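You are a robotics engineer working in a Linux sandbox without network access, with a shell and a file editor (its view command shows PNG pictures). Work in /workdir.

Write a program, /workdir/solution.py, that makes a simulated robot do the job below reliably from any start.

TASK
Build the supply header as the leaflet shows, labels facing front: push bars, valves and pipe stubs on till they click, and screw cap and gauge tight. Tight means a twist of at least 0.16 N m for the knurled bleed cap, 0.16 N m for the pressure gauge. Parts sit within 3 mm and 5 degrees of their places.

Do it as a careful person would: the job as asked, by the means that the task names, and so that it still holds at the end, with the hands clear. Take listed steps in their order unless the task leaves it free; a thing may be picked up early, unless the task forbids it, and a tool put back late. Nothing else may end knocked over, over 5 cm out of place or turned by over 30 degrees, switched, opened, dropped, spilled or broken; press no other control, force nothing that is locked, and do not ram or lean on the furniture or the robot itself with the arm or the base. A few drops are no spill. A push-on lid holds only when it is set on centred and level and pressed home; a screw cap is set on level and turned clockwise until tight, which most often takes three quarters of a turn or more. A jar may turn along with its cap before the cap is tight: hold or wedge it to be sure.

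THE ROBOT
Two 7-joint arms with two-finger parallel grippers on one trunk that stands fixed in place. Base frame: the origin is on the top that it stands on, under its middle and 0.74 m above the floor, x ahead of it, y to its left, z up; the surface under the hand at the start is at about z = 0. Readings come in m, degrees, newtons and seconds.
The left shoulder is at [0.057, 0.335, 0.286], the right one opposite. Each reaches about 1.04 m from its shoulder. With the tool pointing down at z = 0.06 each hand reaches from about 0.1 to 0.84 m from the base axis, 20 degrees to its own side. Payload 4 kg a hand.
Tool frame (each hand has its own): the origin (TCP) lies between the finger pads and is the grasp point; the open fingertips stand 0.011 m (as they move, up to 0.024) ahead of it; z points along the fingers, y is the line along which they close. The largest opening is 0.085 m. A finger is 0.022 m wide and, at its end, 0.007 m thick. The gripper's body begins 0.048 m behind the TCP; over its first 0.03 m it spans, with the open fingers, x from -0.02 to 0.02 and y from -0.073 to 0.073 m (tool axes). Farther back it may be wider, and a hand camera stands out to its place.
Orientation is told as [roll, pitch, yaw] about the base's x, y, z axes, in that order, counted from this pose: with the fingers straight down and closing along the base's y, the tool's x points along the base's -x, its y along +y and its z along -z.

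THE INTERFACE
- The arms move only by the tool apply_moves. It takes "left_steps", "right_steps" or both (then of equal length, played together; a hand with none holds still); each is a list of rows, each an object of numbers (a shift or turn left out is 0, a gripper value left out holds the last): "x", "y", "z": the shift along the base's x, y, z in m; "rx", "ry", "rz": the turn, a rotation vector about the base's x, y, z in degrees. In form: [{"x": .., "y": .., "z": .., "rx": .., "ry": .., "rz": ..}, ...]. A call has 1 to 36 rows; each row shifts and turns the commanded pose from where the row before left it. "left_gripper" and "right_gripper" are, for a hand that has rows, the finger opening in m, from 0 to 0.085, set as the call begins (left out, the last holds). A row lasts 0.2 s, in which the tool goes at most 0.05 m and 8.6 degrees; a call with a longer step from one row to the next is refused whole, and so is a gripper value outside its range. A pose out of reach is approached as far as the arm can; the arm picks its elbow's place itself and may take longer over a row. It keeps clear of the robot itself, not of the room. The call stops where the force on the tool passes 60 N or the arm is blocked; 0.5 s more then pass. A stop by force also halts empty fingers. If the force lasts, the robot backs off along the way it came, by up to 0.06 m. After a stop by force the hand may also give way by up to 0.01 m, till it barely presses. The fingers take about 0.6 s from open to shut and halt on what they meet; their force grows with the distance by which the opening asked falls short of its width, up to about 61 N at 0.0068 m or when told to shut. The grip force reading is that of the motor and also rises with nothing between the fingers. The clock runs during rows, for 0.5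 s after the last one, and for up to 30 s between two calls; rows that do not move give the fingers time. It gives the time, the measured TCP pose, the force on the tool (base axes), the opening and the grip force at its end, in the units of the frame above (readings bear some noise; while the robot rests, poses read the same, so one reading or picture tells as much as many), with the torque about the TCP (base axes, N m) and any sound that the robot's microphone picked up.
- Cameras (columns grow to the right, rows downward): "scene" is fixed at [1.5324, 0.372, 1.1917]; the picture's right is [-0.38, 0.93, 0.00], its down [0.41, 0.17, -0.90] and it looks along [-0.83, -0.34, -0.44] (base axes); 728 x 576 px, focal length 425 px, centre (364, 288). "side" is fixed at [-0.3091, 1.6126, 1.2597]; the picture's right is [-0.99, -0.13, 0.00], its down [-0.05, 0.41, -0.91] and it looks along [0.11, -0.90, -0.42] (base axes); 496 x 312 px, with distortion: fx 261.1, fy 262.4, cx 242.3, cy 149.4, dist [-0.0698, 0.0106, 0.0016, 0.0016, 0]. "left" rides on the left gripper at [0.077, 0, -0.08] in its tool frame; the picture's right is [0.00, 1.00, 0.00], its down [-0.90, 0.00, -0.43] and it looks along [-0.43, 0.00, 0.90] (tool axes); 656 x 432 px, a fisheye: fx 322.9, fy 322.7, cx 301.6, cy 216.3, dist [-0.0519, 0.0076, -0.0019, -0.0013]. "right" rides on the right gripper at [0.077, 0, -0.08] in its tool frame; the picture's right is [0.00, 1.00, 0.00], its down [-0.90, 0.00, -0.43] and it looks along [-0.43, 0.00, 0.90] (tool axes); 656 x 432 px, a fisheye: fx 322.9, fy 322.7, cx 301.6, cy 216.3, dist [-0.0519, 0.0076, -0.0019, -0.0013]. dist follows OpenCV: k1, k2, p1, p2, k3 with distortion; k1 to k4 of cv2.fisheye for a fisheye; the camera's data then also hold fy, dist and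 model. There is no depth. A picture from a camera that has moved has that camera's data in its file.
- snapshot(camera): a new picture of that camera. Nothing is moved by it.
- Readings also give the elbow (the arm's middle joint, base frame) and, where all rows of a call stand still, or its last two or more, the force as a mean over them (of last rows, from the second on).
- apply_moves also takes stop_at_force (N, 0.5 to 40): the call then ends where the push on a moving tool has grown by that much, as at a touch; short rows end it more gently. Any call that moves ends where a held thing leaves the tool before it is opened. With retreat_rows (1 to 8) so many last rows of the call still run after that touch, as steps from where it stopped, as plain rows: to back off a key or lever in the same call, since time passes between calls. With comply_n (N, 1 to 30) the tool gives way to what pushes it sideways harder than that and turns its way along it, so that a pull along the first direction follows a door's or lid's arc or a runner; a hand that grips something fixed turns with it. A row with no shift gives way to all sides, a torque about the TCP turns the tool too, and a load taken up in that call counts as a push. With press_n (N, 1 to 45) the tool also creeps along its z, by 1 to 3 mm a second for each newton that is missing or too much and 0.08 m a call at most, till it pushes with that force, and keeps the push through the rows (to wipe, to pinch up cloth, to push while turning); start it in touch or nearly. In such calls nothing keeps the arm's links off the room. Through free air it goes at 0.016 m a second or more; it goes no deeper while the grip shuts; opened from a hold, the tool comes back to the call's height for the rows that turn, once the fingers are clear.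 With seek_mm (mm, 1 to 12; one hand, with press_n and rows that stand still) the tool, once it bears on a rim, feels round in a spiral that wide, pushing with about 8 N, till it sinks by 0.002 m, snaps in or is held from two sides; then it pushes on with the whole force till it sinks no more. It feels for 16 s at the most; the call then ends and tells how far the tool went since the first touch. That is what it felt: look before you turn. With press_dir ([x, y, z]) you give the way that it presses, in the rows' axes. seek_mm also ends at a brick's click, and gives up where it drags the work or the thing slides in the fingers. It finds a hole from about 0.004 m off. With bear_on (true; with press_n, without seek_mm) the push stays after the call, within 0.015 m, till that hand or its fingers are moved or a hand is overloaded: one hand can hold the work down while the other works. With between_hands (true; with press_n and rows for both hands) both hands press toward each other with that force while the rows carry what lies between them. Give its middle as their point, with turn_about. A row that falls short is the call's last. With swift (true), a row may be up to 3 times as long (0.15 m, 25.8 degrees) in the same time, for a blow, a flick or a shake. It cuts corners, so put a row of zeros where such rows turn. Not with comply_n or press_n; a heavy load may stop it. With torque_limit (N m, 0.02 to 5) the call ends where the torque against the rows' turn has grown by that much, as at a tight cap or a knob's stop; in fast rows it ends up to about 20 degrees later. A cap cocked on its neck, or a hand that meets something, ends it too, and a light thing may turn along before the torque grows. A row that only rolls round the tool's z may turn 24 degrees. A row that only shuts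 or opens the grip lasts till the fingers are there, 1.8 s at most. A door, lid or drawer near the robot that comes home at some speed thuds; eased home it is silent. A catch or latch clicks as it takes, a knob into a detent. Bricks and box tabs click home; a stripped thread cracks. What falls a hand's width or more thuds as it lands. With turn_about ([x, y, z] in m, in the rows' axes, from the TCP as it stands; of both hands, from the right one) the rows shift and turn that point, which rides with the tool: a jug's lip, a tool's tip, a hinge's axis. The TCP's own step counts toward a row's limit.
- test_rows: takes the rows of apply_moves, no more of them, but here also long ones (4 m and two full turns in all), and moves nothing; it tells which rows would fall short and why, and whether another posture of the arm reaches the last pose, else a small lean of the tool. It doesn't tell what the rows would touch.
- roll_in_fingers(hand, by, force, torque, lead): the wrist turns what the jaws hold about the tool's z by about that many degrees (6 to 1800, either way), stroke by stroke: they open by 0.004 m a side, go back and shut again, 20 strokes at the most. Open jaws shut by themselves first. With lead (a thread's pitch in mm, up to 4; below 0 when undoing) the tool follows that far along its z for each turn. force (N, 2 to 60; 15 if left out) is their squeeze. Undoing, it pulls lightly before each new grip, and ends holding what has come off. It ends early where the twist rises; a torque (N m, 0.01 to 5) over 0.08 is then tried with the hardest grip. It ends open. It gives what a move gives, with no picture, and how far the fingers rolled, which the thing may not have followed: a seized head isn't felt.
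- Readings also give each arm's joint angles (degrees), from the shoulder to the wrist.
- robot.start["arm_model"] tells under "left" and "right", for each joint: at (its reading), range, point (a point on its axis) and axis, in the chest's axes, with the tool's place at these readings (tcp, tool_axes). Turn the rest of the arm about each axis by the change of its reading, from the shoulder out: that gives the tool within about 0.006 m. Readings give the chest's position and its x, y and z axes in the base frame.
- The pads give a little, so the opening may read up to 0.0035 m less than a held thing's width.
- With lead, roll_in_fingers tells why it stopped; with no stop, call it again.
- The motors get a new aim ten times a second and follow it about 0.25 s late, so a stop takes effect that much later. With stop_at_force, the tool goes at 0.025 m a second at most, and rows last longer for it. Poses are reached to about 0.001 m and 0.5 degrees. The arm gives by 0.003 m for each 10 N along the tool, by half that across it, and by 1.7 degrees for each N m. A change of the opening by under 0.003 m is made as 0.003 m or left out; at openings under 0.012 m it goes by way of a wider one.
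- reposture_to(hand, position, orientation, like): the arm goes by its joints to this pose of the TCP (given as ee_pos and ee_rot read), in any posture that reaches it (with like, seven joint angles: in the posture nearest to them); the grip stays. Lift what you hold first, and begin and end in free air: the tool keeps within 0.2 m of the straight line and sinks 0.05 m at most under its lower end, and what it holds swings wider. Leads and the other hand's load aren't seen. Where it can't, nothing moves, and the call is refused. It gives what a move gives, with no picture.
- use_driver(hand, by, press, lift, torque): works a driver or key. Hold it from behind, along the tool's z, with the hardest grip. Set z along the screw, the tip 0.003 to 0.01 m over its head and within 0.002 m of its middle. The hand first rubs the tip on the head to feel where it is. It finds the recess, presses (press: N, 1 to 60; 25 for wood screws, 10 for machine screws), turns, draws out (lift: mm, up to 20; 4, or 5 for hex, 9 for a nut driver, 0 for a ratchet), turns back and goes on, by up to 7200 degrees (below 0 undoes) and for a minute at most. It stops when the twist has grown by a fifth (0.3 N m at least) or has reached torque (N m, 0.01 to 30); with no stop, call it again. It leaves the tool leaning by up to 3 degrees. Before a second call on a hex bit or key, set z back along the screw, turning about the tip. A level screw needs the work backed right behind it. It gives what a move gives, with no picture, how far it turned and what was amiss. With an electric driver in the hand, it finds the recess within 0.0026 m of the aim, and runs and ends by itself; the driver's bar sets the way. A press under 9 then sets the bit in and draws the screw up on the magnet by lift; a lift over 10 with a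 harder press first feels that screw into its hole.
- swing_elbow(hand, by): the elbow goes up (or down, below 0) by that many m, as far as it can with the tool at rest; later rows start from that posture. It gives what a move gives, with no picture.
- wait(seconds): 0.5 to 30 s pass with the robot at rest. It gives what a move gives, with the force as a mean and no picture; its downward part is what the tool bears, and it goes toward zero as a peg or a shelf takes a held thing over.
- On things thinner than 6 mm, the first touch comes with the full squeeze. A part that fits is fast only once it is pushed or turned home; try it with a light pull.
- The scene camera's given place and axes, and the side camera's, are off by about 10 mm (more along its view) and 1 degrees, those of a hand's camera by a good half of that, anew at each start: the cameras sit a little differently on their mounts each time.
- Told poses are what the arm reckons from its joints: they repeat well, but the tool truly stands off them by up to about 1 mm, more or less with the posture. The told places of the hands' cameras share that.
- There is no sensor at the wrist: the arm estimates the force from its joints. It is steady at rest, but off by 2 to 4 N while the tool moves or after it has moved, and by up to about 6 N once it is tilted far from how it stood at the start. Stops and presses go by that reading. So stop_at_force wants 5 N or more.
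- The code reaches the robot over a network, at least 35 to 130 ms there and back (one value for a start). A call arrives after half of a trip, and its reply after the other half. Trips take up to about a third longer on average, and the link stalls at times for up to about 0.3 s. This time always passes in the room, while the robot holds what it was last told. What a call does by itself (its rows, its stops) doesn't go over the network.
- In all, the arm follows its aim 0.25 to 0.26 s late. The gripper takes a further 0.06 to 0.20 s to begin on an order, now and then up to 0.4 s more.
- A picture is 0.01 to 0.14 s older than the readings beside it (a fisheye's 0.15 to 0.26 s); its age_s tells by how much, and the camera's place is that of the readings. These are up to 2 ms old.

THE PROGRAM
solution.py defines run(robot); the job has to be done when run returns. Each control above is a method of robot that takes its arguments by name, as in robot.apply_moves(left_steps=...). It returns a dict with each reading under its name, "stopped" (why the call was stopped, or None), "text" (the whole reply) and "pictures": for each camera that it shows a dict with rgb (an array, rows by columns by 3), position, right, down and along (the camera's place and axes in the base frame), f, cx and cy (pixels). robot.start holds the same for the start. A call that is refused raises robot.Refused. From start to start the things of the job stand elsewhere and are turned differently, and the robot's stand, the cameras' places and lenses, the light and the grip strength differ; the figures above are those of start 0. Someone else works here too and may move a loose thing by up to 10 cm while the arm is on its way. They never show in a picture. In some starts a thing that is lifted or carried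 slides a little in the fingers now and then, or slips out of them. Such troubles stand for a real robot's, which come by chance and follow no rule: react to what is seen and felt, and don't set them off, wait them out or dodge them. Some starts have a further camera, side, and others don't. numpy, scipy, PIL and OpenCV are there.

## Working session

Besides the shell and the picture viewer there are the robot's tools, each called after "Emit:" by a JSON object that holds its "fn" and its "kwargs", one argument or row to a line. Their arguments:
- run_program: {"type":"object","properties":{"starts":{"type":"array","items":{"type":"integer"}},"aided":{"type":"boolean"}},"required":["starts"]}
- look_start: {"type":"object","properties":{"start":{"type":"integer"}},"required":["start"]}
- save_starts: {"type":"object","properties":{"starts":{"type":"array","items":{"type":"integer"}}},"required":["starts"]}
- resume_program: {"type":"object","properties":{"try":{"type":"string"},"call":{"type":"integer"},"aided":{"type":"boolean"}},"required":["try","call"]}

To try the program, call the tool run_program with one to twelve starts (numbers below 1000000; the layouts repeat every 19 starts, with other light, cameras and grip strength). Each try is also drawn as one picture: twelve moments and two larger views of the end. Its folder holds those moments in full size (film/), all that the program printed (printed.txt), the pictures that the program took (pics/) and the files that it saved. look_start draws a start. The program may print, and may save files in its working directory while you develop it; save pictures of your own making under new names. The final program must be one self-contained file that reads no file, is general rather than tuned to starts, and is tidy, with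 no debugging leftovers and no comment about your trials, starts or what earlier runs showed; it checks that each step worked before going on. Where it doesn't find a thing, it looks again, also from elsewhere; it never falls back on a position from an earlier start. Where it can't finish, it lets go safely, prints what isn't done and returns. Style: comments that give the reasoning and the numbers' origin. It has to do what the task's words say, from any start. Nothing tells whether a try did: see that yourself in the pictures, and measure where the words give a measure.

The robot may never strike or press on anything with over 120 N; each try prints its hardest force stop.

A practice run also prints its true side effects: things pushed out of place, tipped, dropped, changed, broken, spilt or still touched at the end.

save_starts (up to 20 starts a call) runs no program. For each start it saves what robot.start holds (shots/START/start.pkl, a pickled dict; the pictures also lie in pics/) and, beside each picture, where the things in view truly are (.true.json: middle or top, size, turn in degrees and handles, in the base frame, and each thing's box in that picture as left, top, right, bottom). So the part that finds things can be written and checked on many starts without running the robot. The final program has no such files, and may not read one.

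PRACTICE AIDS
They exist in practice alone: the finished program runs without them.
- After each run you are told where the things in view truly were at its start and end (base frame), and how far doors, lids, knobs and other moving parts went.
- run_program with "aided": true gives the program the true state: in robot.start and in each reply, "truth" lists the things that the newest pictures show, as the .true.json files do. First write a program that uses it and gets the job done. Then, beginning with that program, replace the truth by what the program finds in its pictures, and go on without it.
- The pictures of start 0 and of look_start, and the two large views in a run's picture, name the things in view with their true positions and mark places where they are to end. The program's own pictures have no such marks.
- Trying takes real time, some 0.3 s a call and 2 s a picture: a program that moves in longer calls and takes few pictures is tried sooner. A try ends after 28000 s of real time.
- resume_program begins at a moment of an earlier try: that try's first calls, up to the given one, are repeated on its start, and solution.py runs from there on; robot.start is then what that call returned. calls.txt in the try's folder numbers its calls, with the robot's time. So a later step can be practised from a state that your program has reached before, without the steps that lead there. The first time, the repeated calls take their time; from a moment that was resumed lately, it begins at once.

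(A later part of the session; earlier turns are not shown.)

```bash
cd /workdir; cat src/p2_shapes.py; cat src/p6_plan.py
```

```text
# ----------------------------------------------------------------------------------------------
# Shapes (given in mm, as measured in calibrated close-up pictures)
# ----------------------------------------------------------------------------------------------

GREY, WOOD, BRASS, COPPER, RED, BLUE, BLACK, WHITE = range(8)


class Solid:
    """A convex piece of one colour: the planes of its faces, and points along its edges."""

    def __init__(self, corners, colour):
        self.corners, self.colour = np.array(corners, float) * MM, colour
        self.middle = self.corners.mean(axis=0)
        self.radius = np.linalg.norm(self.corners - self.middle, axis=1).max()
        hull = ConvexHull(self.corners)
        self.planes = np.unique(hull.equations.round(7), axis=0)
        points, along, faces = [], [], []
        for face, corner in itertools.product(range(len(hull.simplices)), range(3)):
            other = hull.neighbors[face, corner]
            normals = hull.equations[[face, other], :3]
            if other > face and normals[0] @ normals[1] < 0.9999:
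                start, end = self.corners[np.delete(hull.simplices[face], corner)]
                length = np.linalg.norm(end - start)
                count = int(np.ceil(length / max(2 * MM, length / 40)))
                points += [start + (end - start) * (i + 0.5) / count for i in range(count)]
                along += [(end - start) / length] * count
                faces += [normals] * count
        self.points, self.along, self.faces = np.array(points), np.array(along), np.array(faces)

    def moved(self, pose):
        other, rotation = copy.copy(self), pose[:3, :3].T
        other.corners, other.middle, other.points = (carry(pose, p) for p in (self.corners, self.middle, self.points))
        other.along, other.faces, other.planes = self.along @ rotation, self.faces @ rotation, self.planes @ inverse(pose)
        return other

    def depth(self, origin, rays):
        """How far these unit rays go till they meet it."""
        depth = np.full(len(rays), np.inf)
        near = passing(origin, rays, self.middle, self.radius)
        if near.any():
            slope = rays[near] @ self.planes[:, :3].T + 1e-12
            reach = -(self.planes[:, :3] @ origin + self.planes[:, 3]) / slope
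            enter = np.where(slope < 0, reach, 0).max(axis=1)
            leave = np.where(slope > 0, reach, np.inf).min(axis=1)
            depth[near] = np.where((enter < leave) & (enter > 0.02), enter, np.inf)    # not the camera's own case
        return depth


def passing(origin, rays, middle, radius):
    offset = middle - origin
    return offset @ offset - np.maximum(rays @ offset, 0) ** 2 < radius ** 2


def block(xs, ys, zs, colour):
    return Solid(list(itertools.product(xs, ys, zs)), colour)


def lathe(profile, colour, y=0.0):
    """A round piece about an upright axis, from pairs of height and diameter."""
    around = np.radians(np.arange(0, 360, 12))
    return Solid([(d / 2 * np.cos(a), y + d / 2 * np.sin(a), z) for z, d in profile for a in around], colour)


class Shape:
    """Solids in a thing's own frame: z up as it stands in the header, the origin under its foot."""

    def __init__(self, solids):
        self.solids = solids
        self.corners = np.vstack([solid.corners for solid in solids])
        self.middle = (self.corners.min(axis=0) + self.corners.max(axis=0)) / 2
        self.radius = np.linalg.norm(self.corners - self.middle, axis=1).max()

    def skin(self):
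        """Points all over it, closer together on its smaller pieces."""
        skin = []
        for solid in self.solids:
            halves = (solid.corners[:, None] + solid.corners).reshape(-1, 3) / 2
            points = np.vstack([solid.corners, solid.points, halves])
            cells = np.round(points / min(solid.radius / 5, 0.02))
            skin.append(points[np.unique(cells, axis=0, return_index=True)[1]])
        return np.vstack(skin)


class Thing:
    """A shape at a pose in the base frame."""

    def __init__(self, shape, pose):
        self.shape, self.pose = shape, pose

    @property
    def middle(self):
        return carry(self.pose, self.shape.middle)

    @property
    def corners(self):
        return carry(self.pose, self.shape.corners)

    def overlaps(self, other):
        """Seen from above, they share over a third of the smaller one's outline."""
        outlines = [cv2.convexHull(np.float32(thing.corners[:, :2] / MM)) for thing in (self, other)]
        return cv2.intersectConvexConvex(*outlines)[0] > min(map(cv2.contourArea, outlines)) / 3


class Group(Thing):
    """Things that are fixed to each other, as one thing whose frame starts as the base's."""

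    def __init__(self, things):
        super().__init__(Shape([solid.moved(thing.pose) for thing in things for solid in thing.shape.solids]), np.eye(4))


def cast(things, origin, rays):
    """The depth of what each ray meets first, and its colour; the table lies behind everything."""
    depth, colour = np.full(len(rays), np.inf), np.full(len(rays), GREY)
    for thing in things:
        near = np.flatnonzero(passing(origin, rays, thing.middle, thing.shape.radius))
        if len(near):
            start, local = carry(inverse(thing.pose), origin), rays[near] @ thing.pose[:3, :3]
            for solid in thing.shape.solids:
                met = solid.depth(start, local)
                first = met < depth[near]
                depth[near[first]], colour[near[first]] = met[first], solid.colour
    return depth, colour


# Every frame is chosen so that in the finished header its axes are the board's: labels and handles
# face -x, which is the front, and the nipples are at the -y end.
ROWS = {RED: 42, BLUE: -42}         # x of the hot and the cold clips on the board
SPIGOTS, NIPPLE = (85, 28, -29), -83    # y on a bar
BOARD_TOP, CLIP_FLOOR = 18, 24


def board_shape():
    solids = [block((-80, 80), (-145, 145), (0, BOARD_TOP), WOOD)]
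    for (colour, x), end in itertools.product(ROWS.items(), (1, -1)):
        solids.append(block((x - 18.4, x + 18.4), (90, 119) if end > 0 else (-124, -95), (18, CLIP_FLOOR), colour))
        tab = ((13.3, 24), (18.4, 24), (18.4, 44), (16.3, 44), (13.3, 40))
        solids += [Solid([(x + side * out, end * y, z) for out, z in tab for y in (99, 115)], colour)
                   for side in (1, -1)]
        wall = ((118.5, 24), (124, 24), (124, 35.6), (121, 35.6), (118.5, 32))
        solids.append(Solid([(x + out, end * y, z) for y, z in wall for out in (-12, 12)], colour))
    return Shape(solids)


def bar_shape(colour):
    section = ((13, 0), (13, 21.5), (8.8, 26))
    solids = [Solid([(side * x, y, z) for x, z in section for side in (1, -1) for y in (-118, 118)], BRASS),
              block((-13.2, -12.5), (-90, 90), (6, 18.7), colour),
              lathe([(26, 18), (32, 18)], BRASS, NIPPLE), lathe([(32, 9.8), (41.7, 9.8)], BRASS, NIPPLE)]
    solids += [block((-7.5, 7.5), (y - 13, y + 13), (25.5, 26.2), colour) for y in (56.5, -0.5)]
    for y in SPIGOTS:
        solids += [lathe([(26, 20.7), (30.4, 20.7)], BRASS, y), lathe([(30.4, 15.2), (50, 15.2)], COPPER, y),
                   lathe([(49.5, 12.5), (50.1, 12.5)], BLACK, y)]
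    return Shape(solids)


def valve_shape(colour):
    return Shape([lathe([(0, 25), (1, 27), (20, 27), (21.5, 23)], BRASS), lathe([(21.5, 23), (32.5, 23)], BRASS),
                  lathe([(32.5, 23), (34, 27), (49.5, 27), (51, 24)], BRASS), lathe([(51, 23), (54, 23)], colour),
                  block((-17, -10), (-3, 3), (24, 30), BRASS), block((-22, -17), (-4.8, 4.8), (11.7, 42.3), colour)])


def stub_shape(colour):
    return Shape([lathe([(0, 15), (62.3, 15)], colour), lathe([(62.3, 16.8), (69, 16.8), (70.8, 14)], BLACK)])


def cap_shape():
    return Shape([lathe([(0, 28), (16.5, 28), (17.6, 26)], BRASS)])


def gauge_shape():
    return Shape([lathe([(0, 27), (18, 27)], BRASS), lathe([(18, 41.8), (34, 41.8), (34.8, 40.2)], BLACK),
                  lathe([(34.3, 38.6), (34.9, 38.6)], WHITE)])


def fingertip(opening):
    """How far the fingertips stand ahead of the TCP: they swing on links 57 mm long."""
    return (np.sqrt(57 ** 2 - (opening / MM / 2 - 5.5) ** 2) - 32.5) * MM


@functools.cache
def hand_shape(opening):
    """Gripper, camera and wrist in the tool's frame, for an opening in whole mm."""
    inner, tip = opening / 2, fingertip(opening * MM) / MM
    finger = [(11, inner, tip), (11, inner + 7.5, tip), (11, inner + 13, tip - 7), (11, inner + 13, tip - 38),
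              (11, inner, tip - 38)]
    links = [(13, inner, tip - 38), (14, inner + 31, tip - 42), (17, 63 + opening / 15, -60 - opening / 4),
             (19, 45, -88), (19, 3, -72)]
    solids = [Solid([(face * x, side * y, z) for x, y, z in piece for face in (1, -1)], BLACK)
              for piece in (finger, links) for side in (1, -1)]
    palm = Solid([(x, side * y, z) for x in (-16, 16) for side in (1, -1) for y, z in ((20, -47), (42, -80), (38, -100))],
                 BLACK)
    return Shape(solids + [palm, lathe([(-100, 78), (-310, 80)], BLACK), block((-56, -30), (-19, 19), (-119, -81), BLACK),
                           block((63, 100), (-20, 20), (-116, -80), BLACK), block((38, 85), (-30, 30), (-166, -100), BLACK)])


class Kind:
    """A sort of part: its shape, the colours that mark it, and the ways in which it can rest."""

    def __init__(self, name, shape, marks, rests, yaws, is_round=False):
        self.name, self.shape, self.marks, self.yaws, self.round = name, shape, marks, yaws, is_round
        self.colours = sorted({solid.colour for solid in shape.solids})
        # Each rest is its pose on a level top, with the middle over the origin.
        self.rests = []
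        for rest in rests:
            middle, lowest = carry(rest, shape.middle), carry(rest, shape.corners)[:, 2].min()
            self.rests.append(shift(-middle[0], -middle[1], rest[2, 3] - lowest) @ rest)


class Part(Thing):
    def __init__(self, kind, pose):
        super().__init__(kind.shape, pose)
        self.kind = kind
        self.measured = True    # not so once it has been set down


STANDING, LYING, HEADFIRST = np.eye(4), turn("x", 90), turn("x", 180)
BOARD = Kind("board", board_shape(), (RED, BLUE), [STANDING], range(0, 360, 6))
RACK = Kind("rack", Shape([block((-47, 47), (-72, 72), (0, 24), WOOD)]), (), [STANDING], range(0, 180, 6))
BASES = (BOARD, RACK)
CAP = Kind("bleed cap", cap_shape(), (), [STANDING, LYING], range(0, 180, 20), is_round=True)
GAUGE = Kind("gauge", gauge_shape(), (WHITE,), [STANDING, LYING], range(0, 360, 20), is_round=True)
BAR, VALVE, STUB = {}, {}, {}
for hue, word in ((RED, "red"), (BLUE, "blue")):
    BAR[hue] = Kind(word + " bar", bar_shape(hue), (COPPER, hue), [STANDING, turn("y", 90), turn("y", -90)],
                    range(0, 360, 4))
    # A lying valve rolls till its handle touches the top, 22 degrees below level.
    VALVE[hue] = Kind(word + " valve", valve_shape(hue), (hue,),
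                      [STANDING, LYING @ turn("z", 22), LYING @ turn("z", 158), HEADFIRST], range(0, 360, 12))
    # The rack's holes are 19 mm deep.
    STUB[hue] = Kind(word + " stub", stub_shape(hue), (hue,), [STANDING, shift(0, 0, -19 * MM), LYING],
                     range(0, 360, 10), is_round=True)


# ----------------------------------------------------------------------------------------------
# Grasps, and the way from where a part rests to its seat
# ----------------------------------------------------------------------------------------------

HOVER = 0.08    # this far above a grasp the fingertips clear the tallest part, and the camera sees it well
DETOUR = 6      # the cost of setting a part down on the way: worth it to avoid a tight squeeze at both ends
FIT, SET_DOWN, TIP_UP = range(3)


class Grasp:
    """A way to hold a part. It is firm if the part can be pushed or screwed home in it.

    The fingers close level across the part's z axis and reach depth mm beyond the pivot; the hand is
    tilted about the line along which they close.
    """

    def __init__(self, kind, pivot, depth, azimuth, tilt, firm=False, frame=STANDING):
        tips = (frame @ shift(np.multiply(pivot, MM)) @ turn("z", azimuth) @ turn("y", tilt) @ HAND_DOWN
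                @ shift(0, 0, depth * MM))
        points = carry(inverse(tips), np.vstack([solid.points for solid in kind.shape.solids]))
        # What lies between the pads (22 x 38 mm) decides the width, a valve's handle too.
        between_pads = ((np.abs(points[:, 0]) < 12 * MM) & (points[:, 2] < 0.5 * MM) & (points[:, 2] > -38 * MM)
                        & (np.abs(points[:, 1]) < 25 * MM))
        low, high = points[between_pads, 1].min(), points[between_pads, 1].max()
        self.width, self.opening = high - low, high - low + 12 * MM
        self.pose = tips @ shift(0, (low + high) / 2, -fingertip(self.width))
        self.hand = hand_shape(round(self.opening / MM))
        self.firm = firm and abs(low + high) < MM
        points = carry(inverse(self.pose), kind.shape.skin)
        self.clear = not any((points @ solid.planes[:, :3].T + solid.planes[:, 3] < MM).all(axis=1).any()
                             for solid in self.hand.solids)
        # A valve's turn is measured best with its handle on the camera's side.
        self.cost = 1.5 * (kind in VALVE.values() and self.pose[0, 0] > 0)


def deepest(height, lean):
    """How far leaning fingers may reach beyond a point at this height, and stay 2.5 mm off the top."""
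    return (height - 2.5 - 11 * abs(np.sin(np.radians(lean)))) / np.cos(np.radians(lean))


@functools.cache
def grasps(kind):
    """All the grasps in which a part of this kind can be carried."""
    found = []
    if kind in BAR.values():
        # Between the two middle spigots, which is at its centre of mass: as it stands, and on either side.
        for azimuth, tilt in itertools.product((90, 270), (0, 15, -15, 30, -30)):
            found.append(Grasp(kind, (0, 0, 16), deepest(15, tilt), azimuth, tilt, firm=True))
            found += [Grasp(kind, (0, 0, 3), deepest(15, tilt), azimuth, tilt,
                            frame=shift(0, 0, 13 * MM) @ turn("y", side)) for side in (90, -90)]
    else:
        # From above. A valve is taken by both collars if there is room, since it then can't cock in
        # the fingers; beside the gauge there may be room for no more than the fingertips.
        if kind in VALVE.values():
            pivot, depths, tilts = 42, (25, 21, 9, 4), range(-30, 31, 15)
            azimuths = [side + aside for side in (0, 180) for aside in range(-30, 31, 15)]
        elif kind in STUB.values():
            pivot, depths, tilts, azimuths = 56, (19,), range(-30, 31, 10), (0,)
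        else:
            pivot, depths, tilts, azimuths = (9, (7,), (0,), (0,)) if kind is CAP else (26, (11,), (0,), (0,))
        for depth, azimuth, tilt in itertools.product(depths, azimuths, tilts):
            found.append(Grasp(kind, (0, 0, pivot), depth, azimuth, tilt, firm=True))
            found[-1].cost += (depths[0] - depth) ** 2 / 120
        # From the side or aslant, as it can be held while it lies; a valve then has its handle under a pad.
        length, radius = kind.shape.corners[:, 2].max() / MM, kind.shape.corners[:, 1].max() / MM
        azimuths = (0,) if kind.round else (68, 112, 248, 292)
        for azimuth, tilt, side in itertools.product(azimuths, range(30, 136, 15), (1, -1)):
            pivot = length / 2 + min(8.5, length / 4) * np.cos(np.radians(tilt))
            found.append(Grasp(kind, (0, 0, pivot), deepest(radius, 90 - tilt), azimuth, side * tilt))
    return [grasp for grasp in found if grasp.clear]


def crowding(relief, points):
    """What it costs to have these points of the hand there: the nearer to other things, the more."""
    if relief.gap(points, 2) < 0.5 * MM:
        return np.inf
    return sum(cost for margin, cost in ((6, 3), (12, 1), (24, 0.5)) if relief.gap(points, margin) < 0.5 * MM)


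def effort(arm, tool):
    """What it costs an arm to come down to this pose.

    An arm is stiffest in the middle of its reach, and its wrist has the most room to either side
    with the hand turned toward its own shoulder.
    """
    if not (arm.reaches(tool) and arm.reaches(raised(tool, HOVER))):
        return np.inf
    stretch, outward = arm.stretch(tool), heading(-tool[:3, 0]) - arm.azimuth(tool[:3, 3])
    return np.interp(stretch, (0.25, 0.265, 0.3, 0.6, 0.72), (4, 0.9, 0.2, 0.2, 1.4)) + 0.2 * np.cos(np.radians(outward))


class Place:
    """A pose of a part, with the cost and the tool's pose for holding it there by each arm and grasp."""

    def __init__(self, kind, pose, arms, relief, is_seat=False):
        self.pose, self.is_seat = pose, is_seat
        self.costs, self.tools = np.full((len(arms), len(grasps(kind))), np.inf), {}
        spins = [pose @ turn("z", spun) for spun in (range(0, 360, 15) if kind.round else (0,))]
        for (g, grasp), spun in itertools.product(enumerate(grasps(kind)), spins):
            tool = spun @ grasp.pose
            # The fingers close level, so that they come down on either side of the part.
            if abs(tool[2, 1]) > 0.1 or tool[2, 2] > -0.45 or (is_seat and not grasp.firm):
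                continue
            efforts = [effort(arm, tool) for arm in arms]
            if min(efforts) == np.inf:
                continue
            room, lean = crowding(relief, carry(tool, grasp.hand.skin)), (angle(tool[:3, 2], -UP) / 30) ** 2
            # At a seat the neighbours are known to 1 mm and fixed, but an upright hand pushes
            # straightest, and a camera at the front sees the valves' handles.
            cost = 0.4 * room + 2 * lean + 0.3 * (1 + tool[0, 0]) if is_seat else room + lean
            for a in np.flatnonzero(np.add(efforts, cost) < self.costs[:, g]):
                self.costs[a, g], self.tools[a, g] = efforts[a] + cost, tool


def free_places(kind, bench, relief, counts):
    """So many poses for each of a kind's rests, on the table or the board and with room all round."""
    y = bench.board.middle[1]
    spots = lattice((0.13, y - 0.34, 0), (0.46, y + 0.35, MM), 0.02).reshape(-1, 3)
    spots[:, 2] = relief.under(spots)
    spots = spots[(spots[:, 2] < (BOARD_TOP + 1) * MM) & (relief.under(spots, 24) < spots[:, 2] + 9 * MM)]
    places = []
    for rest, count in zip(kind.rests, counts):
        skin, fitting = carry(rest, kind.shape.skin[::3]), []
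        for index in np.random.default_rng(0).permutation(len(spots) * 12)[:3000]:
            if len(fitting) == count:
                break
            pose = shift(spots[index // 12]) @ turn("z", 30 * (index % 12))
            points, top = carry(pose, skin), pose[2, 3]
            if (np.abs(relief.under(points) - top).max() < MM and relief.under(points, 12).max() < top + 5 * MM
                    and points[:, 2].min() > top - MM):
                fitting.append(pose @ rest)
        for pose in fitting:
            places.append(Place(kind, pose, bench.arms, relief))
            places[-1].costs += sum(relief.gap(carry(raised(pose, 0.014), kind.shape.skin), margin) < 0
                                    for margin in (20, 36))
    return places


class Move:
    """One arm takes a part in one grasp, and brings it through these poses of the tool to the goal."""

    def __init__(self, how, cost, part, arm, grasp, tools, goal):
        self.how, self.cost, self.part, self.arm, self.grasp = how, cost, part, arm, grasp
        self.tools, self.origin, self.goal = tools, part.pose, goal

    def possible(self):
        runs = [self.tools] if self.how == TIP_UP else [[tool] for tool in self.tools]
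        return all(self.arm.postures([raised(run[0], HOVER)] + run) for run in runs)


def carries(part, here, places, onward, bench):
    """For each arm and grasp, the best of the moves to these places, from which going on costs onward."""
    # Of two places the nearer is better, as a part may slip on the way.
    moves, onward = [], np.add(onward, [2 * np.linalg.norm((place.pose - part.pose)[:2, 3]) * (not place.is_seat)
                                        for place in places])
    for (a, arm), (g, grasp) in itertools.product(enumerate(bench.arms), enumerate(grasps(part.kind))):
        costs = onward + [place.costs[a, g] for place in places] + here.costs[a, g]
        for p in np.argsort(costs)[:3]:
            if costs[p] < np.inf:
                # Changing arms takes some ten seconds.
                moves.append(Move(FIT if places[p].is_seat else SET_DOWN, costs[p] + grasp.cost + 0.3 * arm.parked,
                                  part, arm, grasp, [here.tools[a, g], places[p].tools[a, g]], places[p].pose))
    return moves


def ways_to_seat(part, seat, bench, via_table):
    """The first moves of ways to the seat, which may lead over up to three places on the table."""
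    kind, relief = part.kind, bench.relief(but=part)
    places = [Place(kind, seat, bench.arms, relief, is_seat=True)]
    if via_table:
        places += free_places(kind, bench, relief, (60, 0, 30) if kind in STUB.values() else
                              (60, 30) if kind.round else (150, 40, 40) if kind in VALVE.values() else (100,))
    costs = np.array([place.costs + [grasp.cost for grasp in grasps(kind)] for place in places])
    onward = np.r_[0, np.full(len(places) - 1, np.inf)]
    for _ in range(3):
        arrival = (costs + onward[:, None, None]).min(axis=0)
        onward[1:] = (costs[1:] + arrival).min(axis=(1, 2), initial=np.inf) + DETOUR
    return carries(part, Place(kind, part.pose, bench.arms, relief), places, onward, bench)


@functools.cache
def spigot_grasps(kind, tilt):
    # 43 mm up and 4 mm deep, leaning fingertips stay clear of both the spigot's collar and the table.
    return [Grasp(kind, (0, y, 43), 4, azimuth, tilt * side)
            for y in SPIGOTS[1:] for azimuth, side in ((0, 1), (180, -1))]


def tippings(part, pose, bench, relief):
    """Moves that roll a bar, lying at this pose, upright over its lower edge.

    Only a spigot can be held all the way, and in that grip the bar's 4 N would swing it round, so the
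    edge stays 1.5 mm over the table. From 49 degrees on, the bar falls upright by itself; 65 are the
    least that leave a reserve. Drawing the edge along by up to the bar's width saves room.
    """
    side, moves = np.sign(pose[2, 0]), []
    edge = shift(-13 * side * MM, 0, 0)

    def rolled(degrees, drawn):
        return shift(drawn * pose[:3, 2]) @ pose @ edge @ turn("y", side * degrees) @ inverse(edge)

    for roll, drawn in itertools.product((90, 77, 65), (0, 13 * MM, 26 * MM)):
        way = [pose] + [raised(rolled(share * roll, share * drawn), 1.5 * MM) for share in np.linspace(0, 1, 21)[1:]]
        goal = rolled(90, drawn)
        swept = np.vstack([carry(raised(there, MM), part.shape.skin) for there in (way[10], way[-1], goal)])
        cost = crowding(relief, swept) + (90 - roll) / 15 + drawn / 0.02
        for lean in {roll - 45, roll // 2, 45} if cost < np.inf else ():
            for grasp, arm in itertools.product(spigot_grasps(part.kind, side * (90 - lean)), bench.arms):
                tools = [there @ grasp.pose for there in way]
                total = cost + max(effort(arm, tool) for tool in tools[::10])
                if total < np.inf:
                    total += crowding(relief, np.vstack([carry(tool, grasp.hand.skin) for tool in tools[::10]]))
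                    moves.append(Move(TIP_UP, total, part, arm, grasp, tools, goal))
    return [move for move in moves if move.cost < np.inf]


def ways_upright(part, bench, via_table):
    """For a bar on its side: tip it up where it lies, or first carry it to where there is more room."""
    relief = bench.relief(but=part)
    moves = tippings(part, part.pose, bench, relief)
    if via_table:
        places = free_places(part.kind, bench, relief, (0, 40, 40))
        onward = [min((move.cost for move in tippings(part, place.pose, bench, relief)), default=np.inf) + DETOUR
                  for place in places]
        moves += carries(part, Place(part.kind, part.pose, bench.arms, relief), places, onward, bench)
    return moves


def on_seat(part, seat):
    return np.linalg.norm((part.pose - seat)[:2, 3]) < 5 * MM and part.pose[2, 2] > 0.9


def choose_move(kind, seat, bench):
    """The first move for whichever loose part of this kind gets to the seat most easily."""
    parts = [part for part in bench.loose if part.kind is kind]
    if not parts:
        raise Trouble(f"no {kind.name} is to be seen")
    for via_table in (False, True):
        moves = []
        for part in [part for part in parts if on_seat(part, seat)] or parts:
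            if kind in BAR.values() and part.pose[2, 2] < 0.5:
                moves += ways_upright(part, bench, via_table)
            else:
                moves += ways_to_seat(part, seat, bench, via_table)
        best = next(filter(Move.possible, sorted(moves, key=lambda move: move.cost)[:40]), None)
        if best and (via_table or best.cost < 2 * DETOUR):
            return best
    raise Trouble(f"no {kind.name} can be got to its seat")
```

```bash
cd /workdir; cat src/p7_work.py
```

```text
# ----------------------------------------------------------------------------------------------
# The work
# ----------------------------------------------------------------------------------------------

SCREWED = (CAP, GAUGE)
TIGHT = 0.35        # N m: twice what is asked, since the wrist's own estimate is off by up to 0.15
PITCH = 1.7         # mm: cap and gauge sink by 5 mm in three turns


class Step:
    """One part of the header: it goes at this offset (mm) on the part of an earlier step, or on the board."""

    def __init__(self, kind, after, offset, entry):
        self.kind, self.after, self.offset = kind, after, shift(np.multiply(offset, MM))
        self.entry = entry * MM     # from the first overlap down to the seat
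        self.part = None            # once it is fitted


def leaflet():
    """The steps in the leaflet's order."""
    bars = {hue: Step(BAR[hue], None, (x, 0, CLIP_FLOOR), 20) for hue, x in ROWS.items()}
    steps = [*bars.values(), Step(GAUGE, bars[BLUE], (0, NIPPLE, 31.6), 10), Step(CAP, bars[RED], (0, NIPPLE, 31.6), 10)]
    for hue in ROWS:
        # The valve beside the nipple comes first, while there is still room on its other side.
        valves = [Step(VALVE[hue], bars[hue], (0, y, 31), 19) for y in SPIGOTS[::-1]]
        steps += valves + [Step(STUB[hue], valve, (0, 0, 34.6), 19.4) for valve in valves]
    return steps


class Fitter:
    """Carries out the moves, and checks each by what is seen, felt and heard."""

    def __init__(self, robot):
        self.robot, self.bench = robot, Bench(robot)
        self.move = None        # the move whose part is in the fingers
        self.held = None        # that part's pose in the tool's frame
        self.lifted = False

    # ---- carrying

    def go(self, arm, goal, then, grip=None):
        """Travels no higher than it takes for hand and load to pass 20 mm over all that is near the way."""
        load = self.move.part if self.move else None
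        relief, points = self.bench.relief(but=load), hand_shape(85).skin
        if load:
            points = np.vstack([points, carry(self.held, load.shape.skin)])
        path = [arm.pose] + arm.arc(arm.pose, goal, False) + arm.arc(arm.pose, goal, True)
        height = max(pose[2, 3] - relief.gap(carry(pose, points), 36) for pose in path) + 8 * MM
        arm.travel(goal, height, then, grip)

    def check_grip(self, move):
        # The pads give by up to 3.5 mm.
        if not -4.5 * MM < move.arm.opening - move.grasp.width < 2 * MM:
            raise Trouble(f"the {move.part.kind.name} is not in the fingers as it should be")

    def close_on(self, move, tool):
        move.arm.move([raised(tool, 0.04)], stride=0.02)
        if move.arm.touch(tool, 10)["stopped"]:
            raise Trouble(f"the fingers met something on the way down to the {move.part.kind.name}")
        move.arm.grip(0)
        self.check_grip(move)

    def take(self, move):
        """Closes the fingers on the part, unless it is so far off that the move has to be planned anew."""
        arm, part, start = move.arm, move.part, move.tools[0]
        self.bench.use(arm)
        self.go(arm, raised(start, HOVER), move.tools if move.how == TIP_UP else [start], grip=move.grasp.opening)
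        view = self.bench.look(arm)
        P(note(self, 'take', part))
        self.bench.confirm(view, part.middle, but=part)
        self.bench.locate(part, view)
        tool = part.pose @ inverse(move.origin) @ start
        change = between(start, tool)
        if np.linalg.norm(change[:3]) > 4 * MM or np.linalg.norm(change[3:]) > np.radians(6):
            return False
        self.close_on(move, tool)
        P('  grip', fmt(tool, arm.pose), round(1e3 * (arm.opening - move.grasp.width), 1))
        self.move, self.held, self.lifted, move.origin = move, inverse(arm.pose) @ part.pose, False, part.pose
        # Closing has centred the part between the pads.
        self.held[1, 3] = (inverse(tool) @ part.pose)[1, 3]
        return True

    def feel_out(self, view):
        """Finds in a picture how the part now sits in the fingers, where it may have slid or swung."""
        arm, part = self.move.arm, self.move.part
        part.pose = arm.pose @ self.held
        P(note(self, 'hand', part))
        P('  hand', inhand(self, view))

    def tool_for(self, pose, planned):
        """The tool's pose that has the held part at this pose; a round part is turned as planned."""
        if self.move.part.kind.round:
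            pose = pose @ turn("z", heading((inverse(pose) @ planned)[:3, 1]) - heading(self.held[1, :3]))
        return pose @ inverse(self.held)

    def bring(self, pose, planned, above):
        """Carries the part to so far above this pose, and gives the picture from there."""
        arm, part = self.move.arm, self.move.part
        self.lifted = True
        arm.rise(0.03)
        tool = self.tool_for(pose, planned)
        self.go(arm, raised(tool, above), [tool])
        view = self.bench.look(arm)
        self.check_grip(self.move)
        self.feel_out(view)
        return view

    def lower(self, tool, force):
        """Goes down to this pose or till it meets that force, and tells how far above the pose it ends.

        A move ends up to 1 mm and 0.5 degrees off. What that comes to at the part's foot is made good
        on the way, by shifting alone: small turns only trade one joint's stiction for another's.
        """
        arm, foot = self.move.arm, self.held[:3, 3]
        arm.touch(shift(carry(tool, foot) - carry(arm.pose, foot)) @ arm.pose, force)
        return arm.pose[2, 3] - tool[2, 3]

    def let_go(self):
        move, self.move = self.move, None
        move.arm.grip(move.grasp.opening)
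        move.arm.rise(HOVER)

    def put_down(self, pose, planned):
        arm, part = self.move.arm, self.move.part
        self.bench.confirm(self.bring(pose, planned, 0.03), pose[:3, 3], but=part)
        tool = self.tool_for(pose, planned)
        arm.move([raised(tool, 0.012)], stride=0.015)
        if self.lower(raised(tool, -2 * MM), 7) > 0.012:
            raise Trouble(f"the {part.kind.name} met something as it was put down")
        P('  down', fmt(tool, arm.pose), arm.force)
        part.pose, part.measured = pose, False
        self.let_go()

    def tip_up(self):
        move = self.move
        offset = move.arm.pose @ inverse(move.tools[0])
        move.arm.move([offset @ tool for tool in move.tools[1:]])
        P('  tipped', move.arm.force, move.arm.opening, glance(self, move))
        move.part.pose, move.part.measured = moved_to(move.goal, carry(offset, move.goal[:3, 3])), False
        move.part.pose[2, 3] = move.goal[2, 3]
        self.let_go()

    # ---- fitting

    def seat(self, step):
        return (step.after.part if step.after else self.bench.board).pose @ step.offset

    def enter(self, step):
        """Lowers the part into its clips, onto its spigot or into its socket, as far as it goes freely."""
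        arm, part, planned = self.move.arm, self.move.part, self.move.tools[-1]
        self.bench.sight_header(self.bring(self.seat(step), planned, step.entry + 0.025), but=part)
        tool = self.tool_for(self.seat(step), planned)
        arm.move([raised(tool, step.entry + 0.013)], stride=0.01)
        self.lower(raised(tool, step.entry + 3 * MM), 7)
        P('  above', fmt(tool, arm.pose), offseat(self, step))
        arm.clicked = False
        self.lower(raised(tool, -MM), 7)
        P('  touch', fmt(tool, arm.pose), arm.force)
        # Stopped within 2.5 mm of the first overlap, it stands on a rim and has to feel its way in.
        if arm.pose[2, 3] - tool[2, 3] > step.entry - 2.5 * MM:
            arm.press(10, rows=4, seek_mm=3)
            P('  SEEK', fmt(tool, arm.pose), arm.force)
            self.check_grip(self.move)
            if arm.pose[2, 3] - tool[2, 3] > step.entry - 2.5 * MM:
                raise Trouble(f"the {part.kind.name} does not go in")
            arm.move([moved_to(tool, arm.pose[:3, 3])])
        self.check_grip(self.move)
        self.lifted = False

    def is_fast(self):
        """A light pull, well over the heaviest part's 4 N."""
        arm, pose = self.move.arm, self.move.arm.pose
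        fast = arm.touch(raised(pose, 0.012), 9)["stopped"]
        arm.touch(pose, 7)
        self.check_grip(self.move)
        return bool(fast)

    def click_home(self, step):
        move, arm = self.move, self.move.arm
        was_fast = on_seat(move.part, self.seat(step)) and self.is_fast()
        if not was_fast:
            self.enter(step)
        seated = self.tool_for(self.seat(step), arm.pose)
        # From 25 to 40 N on, by the grip's strength, the fingers slide down the part instead.
        for force in (32, 40):
            if not arm.clicked and arm.pose[2, 3] > seated[2, 3] - 4 * MM:
                arm.press(force)
                P('  press', force, arm.clicked, fmt(seated, arm.pose), arm.force)
        move.part.pose = self.seat(step)
        self.let_go()
        if not arm.clicked:
            self.push_on_top(arm, move.part)
        if not (arm.clicked or was_fast):
            raise Trouble(f"the {step.kind.name} did not click")

    def push_on_top(self, arm, part):
        """With shut fingertips, which can't slide; on a bar they fit between the middle spigots."""
        top = part.pose[2, 3] + (26 * MM if part.kind in BAR.values() else part.shape.corners[:, 2].max())
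        tool = tool_pose([*part.pose[:2, 3], top + fingertip(0)], yaw_and_lean(arm.pose)[0])
        if arm.reaches(tool):
            arm.grip(0)
            self.go(arm, raised(tool, 0.04), [tool])
            arm.touch(raised(tool, -MM), 7)
            arm.press(45, rows=15)
            P('  TOP', arm.clicked, fmt(tool, arm.pose), arm.force)
            arm.rise(0.04)

    def roll(self, arm, degrees):
        """Screws on, stroke by stroke, and tells whether that ended at the torque."""
        reply = arm.read(self.robot.roll_in_fingers(hand=arm.name, by=degrees, force=20, torque=TIGHT,
                                                    lead=PITCH * np.sign(degrees)))
        P('  roll', round(1e3 * arm.pose[2, 3], 1), [line for line in reply["text"].split("\n") if line.startswith(("fingers", "strokes", "stopped", "heard"))])
        return "torque asked for" in reply["text"]

    def screw_tight(self, step):
        arm, part = self.move.arm, self.move.part
        if on_seat(part, self.seat(step)) and self.is_fast():
            # An earlier attempt has left it cocked or loose, so it comes off first.
            self.roll(arm, -1800)
            arm.grip(0)
        self.enter(step)
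        arm.press(6, rows=4)
        # One call ends after some two and a half turns, and it takes about three.
        tight = any(self.roll(arm, 1800) for _ in range(4))
        part.pose = self.seat(step)
        self.let_go()
        if not tight:
            raise Trouble(f"the {step.kind.name} does not get tight")

    def inspect(self, step, move):
        """Checks in a picture that the part is down on its seat, and turns a valve's handle to the front."""
        arm, part = move.arm, move.part
        valve = part if step.kind in VALVE.values() else step.after.part if step.kind in STUB.values() else None
        for _ in range(3):
            view = self.bench.look(arm)
            P(note(self, 'inspect', part))
            self.bench.sight_header(view, but=part)
            part.pose = self.seat(step)
            colours, height, _ = self.bench.measure(part, view)
            P('  inspect', round(colours, 2), round(height * 1e3, 1), offseat(self, step, part))
            # Heights are measured to about 2 mm; a part that has not gone home stands 5 mm high or more.
            if colours < 0.5 or height > 4 * MM:
                raise Trouble(f"the {step.kind.name} is not down on its seat")
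            yaw = self.bench.measure(valve, view)[2] if valve else 0
            P('  yaw', round(yaw, 1), errors([valve])) if valve else 0
            # Half of the 5 degrees allowed; the measurement is good to about one.
            if abs(yaw) < 2.5:
                return
            tool = moved_to(move.tools[-1], carry(part.pose @ inverse(move.goal), move.tools[-1][:3, 3]))
            arm.grip(move.grasp.opening)
            self.go(arm, raised(tool, HOVER), [tool])
            self.close_on(move, tool)
            arm.move([valve.pose @ turn("z", -yaw) @ inverse(valve.pose) @ arm.pose])
            P('  TWISTED')
            arm.grip(move.grasp.opening)
            arm.rise(HOVER)

    def install(self, step):
        # The longest way has three moves before the fitting one, and each may have to be planned twice.
        for _ in range(8):
            move = choose_move(step.kind, self.seat(step), self.bench)
            P(step.kind.name, describe(move))
            if not self.take(move):
                continue
            if move.how == SET_DOWN:
                self.put_down(move.goal, move.tools[-1])
            elif move.how == TIP_UP:
                self.tip_up()
            else:
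                (self.screw_tight if step.kind in SCREWED else self.click_home)(step)
                self.inspect(step, move)
                self.bench.loose.remove(move.part)
                self.bench.fitted.append(move.part)
                step.part = move.part
                return
        raise Trouble(f"the {step.kind.name} gets no nearer to its seat")

    # ---- trouble

    def recover(self):
        """Leaves both hands empty and clear; a part that is still held goes back to where it came from."""
        move = self.move
        if move and self.lifted:
            move.arm.read(self.robot.wait(seconds=0.5))
            if move.arm.opening > move.grasp.width / 2:
                try:
                    self.put_down(move.origin, move.tools[0])
                except Trouble:
                    # Not from a height, then: down till it bears on whatever is there.
                    move.arm.touch(raised(move.arm.pose, -min(move.arm.pose[2, 3] - move.tools[0][2, 3], 0.17)), 7)
        self.move = None
        for arm in self.bench.arms:
            if arm.pose[2, 3] < 0.2:
                arm.grip(min(arm.opening + 12 * MM, 0.06))
                arm.rows([{"z": 0.015}] * 4)

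    def build(self, steps):
        """Any trouble is met by a new look at everything; a step gets five attempts."""
        seen, attempts = False, 0
        while any(step.part is None for step in steps):
            due = [step for step in steps if step.part is None]
            try:
                if not seen:
                    self.bench.survey(lambda: [(step.kind, self.seat(step)) for step in due[:1 + (due[0].after is None)]
                                               if step.after is None or step.after.part])
                    seen = True
                # The bars are one step of the leaflet. One that stands goes first, which makes room for the other.
                upright = [part.kind for part in self.bench.loose if part.pose[2, 2] > 0.9]
                self.install(next((step for step in due if step.after is None and step.kind in upright), due[0]))
                attempts = 0
            except (Trouble, self.robot.Refused) as trouble:
                P('TROUBLE', trouble)
                seen, attempts = False, attempts + 1
                self.recover()
                if attempts == 5:
                    raise Trouble(trouble) from None


def run(robot):
    fitter, steps = Fitter(robot), leaflet()
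    try:
        fitter.build(steps)
    except (Trouble, robot.Refused) as trouble:
        print(f"Stopped: {trouble}. Not fitted:", ", ".join(step.kind.name for step in steps if step.part is None))
    for arm in fitter.bench.arms:
        try:
            arm.park()
        except Trouble as trouble:
            print(f"Not parked: {trouble}")
```

```bash
cd /workdir; cat src/p5_bench.py; cat dev/common.py; cat dev/build.py; cat dev/m_erect.py
```

```text
# ----------------------------------------------------------------------------------------------
# The bench: what stands where
# ----------------------------------------------------------------------------------------------

# Camera places for one arm's half of a survey: x, distance sideways from the board, z, the tool's
# yaw from the arm's own direction, and its pitch. The yaws stay within one turn of the wrist.
# The second round looks from other sides and farther afield.
LOOKOUTS = (((0.27, 0.27, 0.32, -60, 15), (0.27, 0.0, 0.31, -60, 5), (0.42, 0.05, 0.34, -180, 15),
             (0.38, 0.27, 0.33, -180, 10), (0.22, 0.24, 0.32, -300, 10), (0.27, 0.0, 0.3, -300, 15)),
            ((0.2, 0.42, 0.35, -60, 20), (0.33, 0.15, 0.32, -90, 10), (0.42, -0.05, 0.35, -150, 20),
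             (0.42, 0.38, 0.36, -180, 20), (0.44, 0.17, 0.35, -220, 20), (0.24, 0.1, 0.33, -290, 20),
             (0.3, 0.35, 0.34, -300, 5)))
CAMERA = shift(0.077, 0, -0.08)     # in the tool's frame
GROUPS = ([RACK], [*BAR.values()], [*VALVE.values()] * 3, [GAUGE], [*STUB.values()] * 3, [CAP])


class Bench:
    """The arms, and all that is known of the things before them."""

    def __init__(self, robot):
        self.robot = robot
        self.arms = Arm(robot, "right"), Arm(robot, "left")
        self.board, self.fitted, self.loose, self.clutter = None, [], [], 0.0
        self.rounds = itertools.cycle(LOOKOUTS)
        # The arms' feet and the mast between them are as grey as the table, so no picture finds them.
        column = Shape([lathe([(0, 100), (TALLEST / MM, 100)], GREY)])
        self.feet = [Thing(column, shift(foot * [1, 1, 0])) for foot in (*(arm.shoulder for arm in self.arms), UP)]

    def things(self, but=None):
        return [thing for thing in [self.board] + self.fitted + self.loose if thing is not but]

    def relief(self, but=None):
        return Relief(self.things(but) + self.feet, self.clutter)

    def use(self, arm):
        """The other arm keeps out of the way while this one works."""
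        self.arms[arm is self.arms[0]].park()

    def look(self, arm):
        # A fisheye's picture is up to 0.26 s old, and the arm takes as long to come to rest.
        arm.read(self.robot.wait(seconds=0.5))
        return View(self.robot.snapshot(camera=arm.name)["pictures"][arm.name], arm)

    def tour(self, middle):
        """Pictures of both hands' cameras all round this y."""
        views, lookouts = [], next(self.rounds)
        for arm in sorted(self.arms, key=lambda arm: arm.parked):
            self.use(arm)
            for x, aside, z, yaw, pitch in lookouts:
                place = np.array([x, middle + np.sign(arm.shoulder[1]) * aside, z])
                outward = (place - arm.shoulder) * [1, 1, 0]
                # Neither too near the arm's own shoulder nor too far from it.
                reach = np.linalg.norm(outward)
                place += outward * (np.clip(reach, 0.24, 0.52) / reach - 1)
                try:
                    arm.travel(tool_pose(place, arm.azimuth(place) + yaw, pitch) @ inverse(CAMERA), 0.22, grip=0.085)
                except Trouble as trouble:
                    P('tour:', trouble)
                    continue    # the other pictures will do
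                views.append(self.look(arm))
        if len({view.arm for view in views}) < 2:
            raise Trouble("an arm could not go round for pictures")
        return views

    @staticmethod
    def find_board(views):
        balance(views)
        cloud = Cloud(views, (0.05, -0.5, 0), (0.55, 0.9, 0.05), 6 * MM)
        return next(iter(search(cloud, views, [BOARD], [])), None)

    def survey(self, seats):
        """Finds afresh all that is not yet fitted. The first time, that also calibrates the cameras.

        An attempt that failed may have left a part on one of the seats (kinds and poses) that are due.
        """
        first = self.board is None
        if first:
            glimpse = self.find_board([View(self.robot.start["pictures"][arm.name], arm) for arm in self.arms])
            views = self.tour(glimpse.middle[1] if glimpse else np.mean([arm.home[1, 3] for arm in self.arms]))
            self.board = self.find_board(views)
            if self.board is None:
                raise Trouble("the board is not to be seen")
            calibrate([self.board], views, (12, 8, 4, 2, 2))
        else:
            views = self.tour(self.board.middle[1])
        y = self.board.middle[1]
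        cloud = Cloud(views, (0.0, y - 0.55, 0), (0.56, y + 0.55, 0.08), 3.5 * MM)
        self.loose = []
        for kind, seat in [] if first else seats():
            part, near = Part(kind, raised(seat, 5 * MM)), nearest_views(views, Part(kind, seat), 6)
            edges = fit(part, self.things(), near, (1, 1, 8, 1, 1, 5 * (kind in VALVE.values())), (14, 8, 4, 2))
            P('  perched?', kind.name, round(edges, 2), round(agreement(part, self.things(), near), 2))
            if edges > 0.4 and agreement(part, self.things(), near) > 0.6:
                self.loose.append(part)
        for group in GROUPS:
            wanted = list(group)
            for part in self.fitted + self.loose:
                if part.kind in wanted:
                    wanted.remove(part.kind)
            if wanted:
                self.loose += search(cloud, views, wanted, self.things())
        if first:
            calibrate(self.things(), views, (3, 2))
        self.clutter = carve(views, self.things())
        P('survey', len(self.loose), errors(self.loose))

    def confirm(self, view, spot, but):
        """Nothing that stood within a hand's reach of this spot has since been moved, perhaps into the way."""
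        for part in self.loose:
            if part is not but and np.linalg.norm((part.middle - spot)[:2]) < 0.18:
                # A part that is there rates over 0.5 even from the worst side, one that is gone about 0.1.
                likeness = agreement(part, self.things(but=part), [view])
                P('      still', part.kind.name, round(likeness, 2)) if likeness < 0.55 else 0
                if likeness < 0.3:
                    raise Trouble(f"a {part.kind.name} is no longer where it was")

    def locate(self, part, view):
        """Fits a loose part in a picture from above it; one that was set down may have rocked or turned."""
        others, upright, tries = self.things(but=part), part.pose[2, 2] > 0.9, []
        nudges = [(0, 0, 0)]
        if not part.measured:
            nudges = itertools.product((0, -7, 7), (0, -7, 7), (0, -22, 22) if part.kind in VALVE.values() else (0,))
        for x, y, yaw in nudges:
            other = Part(part.kind, shift(part.middle + [x * MM, y * MM, 0]) @ turn("z", yaw) @ shift(-part.middle) @ part.pose)
            edges = fit(other, others, [view], (3, 3, 0.3, 0, 0, 0 if part.kind.round and upright else 4), (10, 5, 2))
            tries.append((edges, agreement(other, others, [view]), other.pose))
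        edges, colours, pose = max(tries, key=lambda entry: entry[0] * entry[1] ** 2)
        P('  locate', round(edges, 2), round(colours, 2), fmt(part.pose, pose), errors([Part(part.kind, pose)]))
        # A part that is there rates over 0.5 in both, the bare table under 0.3.
        if edges < 0.35 or colours < 0.5:
            raise Trouble(f"the {part.kind.name} is no longer where it was")
        part.pose, part.measured = pose, True

    def sight_header(self, view, but):
        """Shifts the header to where this picture has it, which takes up the arm's own error there."""
        header = [self.board] + self.fitted
        whole = Group(header)
        edges = fit(whole, self.loose, [view], (1.5, 1.5, 1, 0.05, 0.05, 0.2), (5, 2, 2), frame=shift(but.pose[:3, 3]))
        P('  header', round(edges, 2), fmt(shift(but.pose[:3, 3]), whole.pose @ shift(but.pose[:3, 3])))
        for thing in header:
            thing.pose = whole.pose @ thing.pose

    def measure(self, part, view):
        """How well a seated part's colours agree, how far above its pose it stands, and by how much it is turned."""
        others, other = self.things(but=part), Part(part.kind, part.pose)
        fit(other, others, [view], (0.2, 0.2, 4, 0, 0, 8 * (part.kind in VALVE.values())), (10, 5, 2), frame=part.pose)
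        error = inverse(part.pose) @ other.pose
        return agreement(other, others, [view]), error[2, 3], heading(error[:3, 0])

import pickle, time
LOG=open('log.txt','w'); T0=time.time(); NOW=[0.0]; TRUTH={}; REC=[]
def P(*a):
    if a[0] is not None: print('%6.1f'%NOW[0],*a,file=LOG,flush=True)
def brief(k):
    o=[]
    for n,v in k.items():
        if n.endswith('_steps'):
            s=np.array([[r.get(c,0) for c in('x','y','z','rx','ry','rz')] for r in v]).sum(0)
            o.append(f"{n[0]}x{len(v)}{np.round(s*[1e3,1e3,1e3,1,1,1],1).tolist()}")
        else: o.append(f"{n}={np.round(v,3).tolist() if not isinstance(v,(str,bool)) else v}")
    return ' '.join(o)
class Spy:
    "records calls; hides the truth from the program"
    def __init__(s,r):
        s.r=r; s.Refused=r.Refused; s.start=dict(r.start); s.n=0; s.f=open('trace.txt','w'); s.last=r.start
        s.truth=s.start.pop('truth',None); REC.append(dict(start=s.start,truth=s.truth))
    def __getattr__(s,name):
        def call(**k):
            s.n+=1
            try: r=getattr(s.r,name)(**k)
            except s.Refused as e: print(s.n,name,brief(k),'REFUSED',e,file=s.f,flush=True); raise
            if 'truth' in r: s.truth=r.pop('truth')
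            if s.n%40==0: pickle.dump(REC,open('rec.pkl','wb'))
            t=''
            if 'time' in r:
                NOW[0]=r['time']; s.last=r; h=k.get('hand') or ('left' if 'left_steps' in k else 'right' if 'right_steps' in k else None)
                if h: t=f"p{np.round(np.array(r[h+'_ee_pos'])*1e3,1).tolist()} r{r[h+'_ee_rot']} F{r.get(h+'_mean force',r[h+'_wrist_force'])} T{r[h+'_torque']} w{r[h+'_grip_width']}"
            keys=('left_','right_','time','chest')
            x=' | '.join(l for l in r['text'].split('\n') if not l.startswith(keys)) if name!='snapshot' else ''
            print(s.n,'%.1f'%NOW[0],name,brief(k),'->',t,x[:420],file=s.f,flush=True)
            if name=='snapshot':
                c=k['camera']; REC.append(dict(n=s.n,hand=c,pic={a:b for a,b in r['pictures'][c].items() if a!='rgb'},reply={a:b for a,b in s.last.items() if a not in('pictures','text')},truth=s.truth))
            return r
        return call
def kindof(n):
    c=RED if ('red' in n or 'hot' in n) else BLUE
    return BAR[c] if 'bar' in n else VALVE[c] if 'valve' in n else STUB[c] if 'stub' in n else CAP if 'cap' in n else GAUGE
def fmt(a,b):
    d=between(a,b); return '(%.1f %.1f %.1f|%.1f %.1f %.1f)'%(*(d[:3]*1e3),*np.degrees(d[3:]))
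def truthof(part,pose=None):
    m=carry(part.pose if pose is None else pose,part.shape.middle); c=[t for t in (SPY.truth or []) if kindof(t['name']) is part.kind]
    return min(c,key=lambda t:np.linalg.norm(m-t['centre'])) if c else None
def err1(part,pose):
    t=truthof(part,pose)
    if t is None: return '?'
    e=(np.array(t['centre'])-carry(pose,part.shape.middle))*1e3; dy=0 if part.kind.round or t['tilt']>5 else wrapped(t['yaw']+90-heading(pose[:3,0]))
    return 'true(%.1f %.1f %.1f|yaw %.1f tilt %d/%.0f)'%(*e,dy,t['tilt'],angle(pose[:3,2],UP))
def errors(parts):
    if len(parts)==1: return err1(parts[0],parts[0].pose)
    return [(p.kind.name,p.middle.round(3).tolist()) for p in parts if p.kind is not RACK and p.pose[2,2]<.9]
def offseat(F,step,part=None):
    if part is not None: return err1(part,F.seat(step))
    return err1(F.move.part,F.move.arm.pose@F.held)
def inhand(F,view):
    arm,part=F.move.arm,F.move.part; pads=arm.pose@shift(0,0,.015); o=Part(part.kind,part.pose); others=F.bench.things(but=part)
    c=agreement(part,others,[view]); e=fit(o,others,[view],(.3,.3,5,.3,8,1),(8,4,2,2),pads)
    return 'col %.2f loose %.2f '%(c,e)+fmt(inverse(pads)@part.pose@shift(part.shape.middle),inverse(pads)@o.pose@shift(part.shape.middle))+' '+err1(part,part.pose)
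def glance(F,m):
    F.bench.look(m.arm); m.part.pose=m.arm.pose@F.held; return err1(m.part,m.part.pose)
def note(F,tag,part):
    B=F.bench; T=B.things()
    REC[-1].update(tag=tag,things=[(t.kind.name,t.pose.copy()) for t in T],index=T.index(part),nfitted=len(B.fitted),held=None if F.held is None else F.held.copy(),mount={a.name:a.mount for a in B.arms},grey={a.name:a.grey for a in B.arms})
def describe(m):
    a,b=m.tools[0],m.tools[-1]
    return f"{m.arm.name} cost {m.cost:.1f} from {m.part.middle.round(3).tolist()} lean {angle(a[:3,2],-UP):.0f}/{angle(b[:3,2],-UP):.0f} yaw {yaw_and_lean(a)[0]:.0f}/{yaw_and_lean(b)[0]:.0f} w {m.grasp.width*1e3:.0f} tip {carry(m.grasp.pose,np.array([0,0,.024]))[2]*1e3:.0f} "+('seat' if m.how==FIT else f"{'TIP' if m.how==TIP_UP else 'to'} {m.goal[:3,3].round(2).tolist()} up {m.goal[2,2]:.0f}")
import sys,glob,re
parts=''.join(open(f).read() for f in sorted(glob.glob('/workdir/src/p[0-9]*.py')))
if sys.argv[1]=='final':
    s=''.join(l for l in parts.splitlines(True) if not re.match(r'\s*P\(',l))
else:
    s=parts+open('/workdir/dev/common.py').read()+('' if sys.argv[1]=='dev' else open('/workdir/dev/'+sys.argv[1]+'.py').read())+open('/workdir/dev/tail.py').read()
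compile(s,'solution.py','exec'); open('/workdir/solution.py','w').write(s); print(len(s.splitlines()),'lines')
def run(robot):
    F,steps=Fitter(robot),leaflet(); B=F.bench
    B.survey(lambda: [])
    b=B.board.pose
    for part in [p for p in B.loose if p.kind is not RACK and p.pose[2,2]<.5]:
        hue=part.kind.marks[-1]; seat=b@shift(ROWS[hue]*MM,0,.024) if part.kind in BAR.values() else b@shift(ROWS[hue]*MM,.028,.055)
        try:
            for i in range(7):
                for via in (False,True):
                    moves=ways_upright(part,B,via) if part.kind in BAR.values() and part.pose[2,2]<.5 else ways_to_seat(part,seat,B,via)
                    m=next(filter(Move.possible,sorted(moves,key=lambda m:m.cost)[:40]),None)
                    if m and (via or m.cost<12): break
                if not m: P('NO MOVE'); break
                P(part.kind.name,describe(m))
                if not F.take(m): continue
                if m.how==SET_DOWN: F.put_down(m.goal,m.tools[-1])
                elif m.how==TIP_UP: F.tip_up()
                else: F.put_down(m.origin,m.tools[0]); break
        except Trouble as t:
            P('TROUBLE',t); F.recover(); break
    for a in B.arms: a.park()
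```

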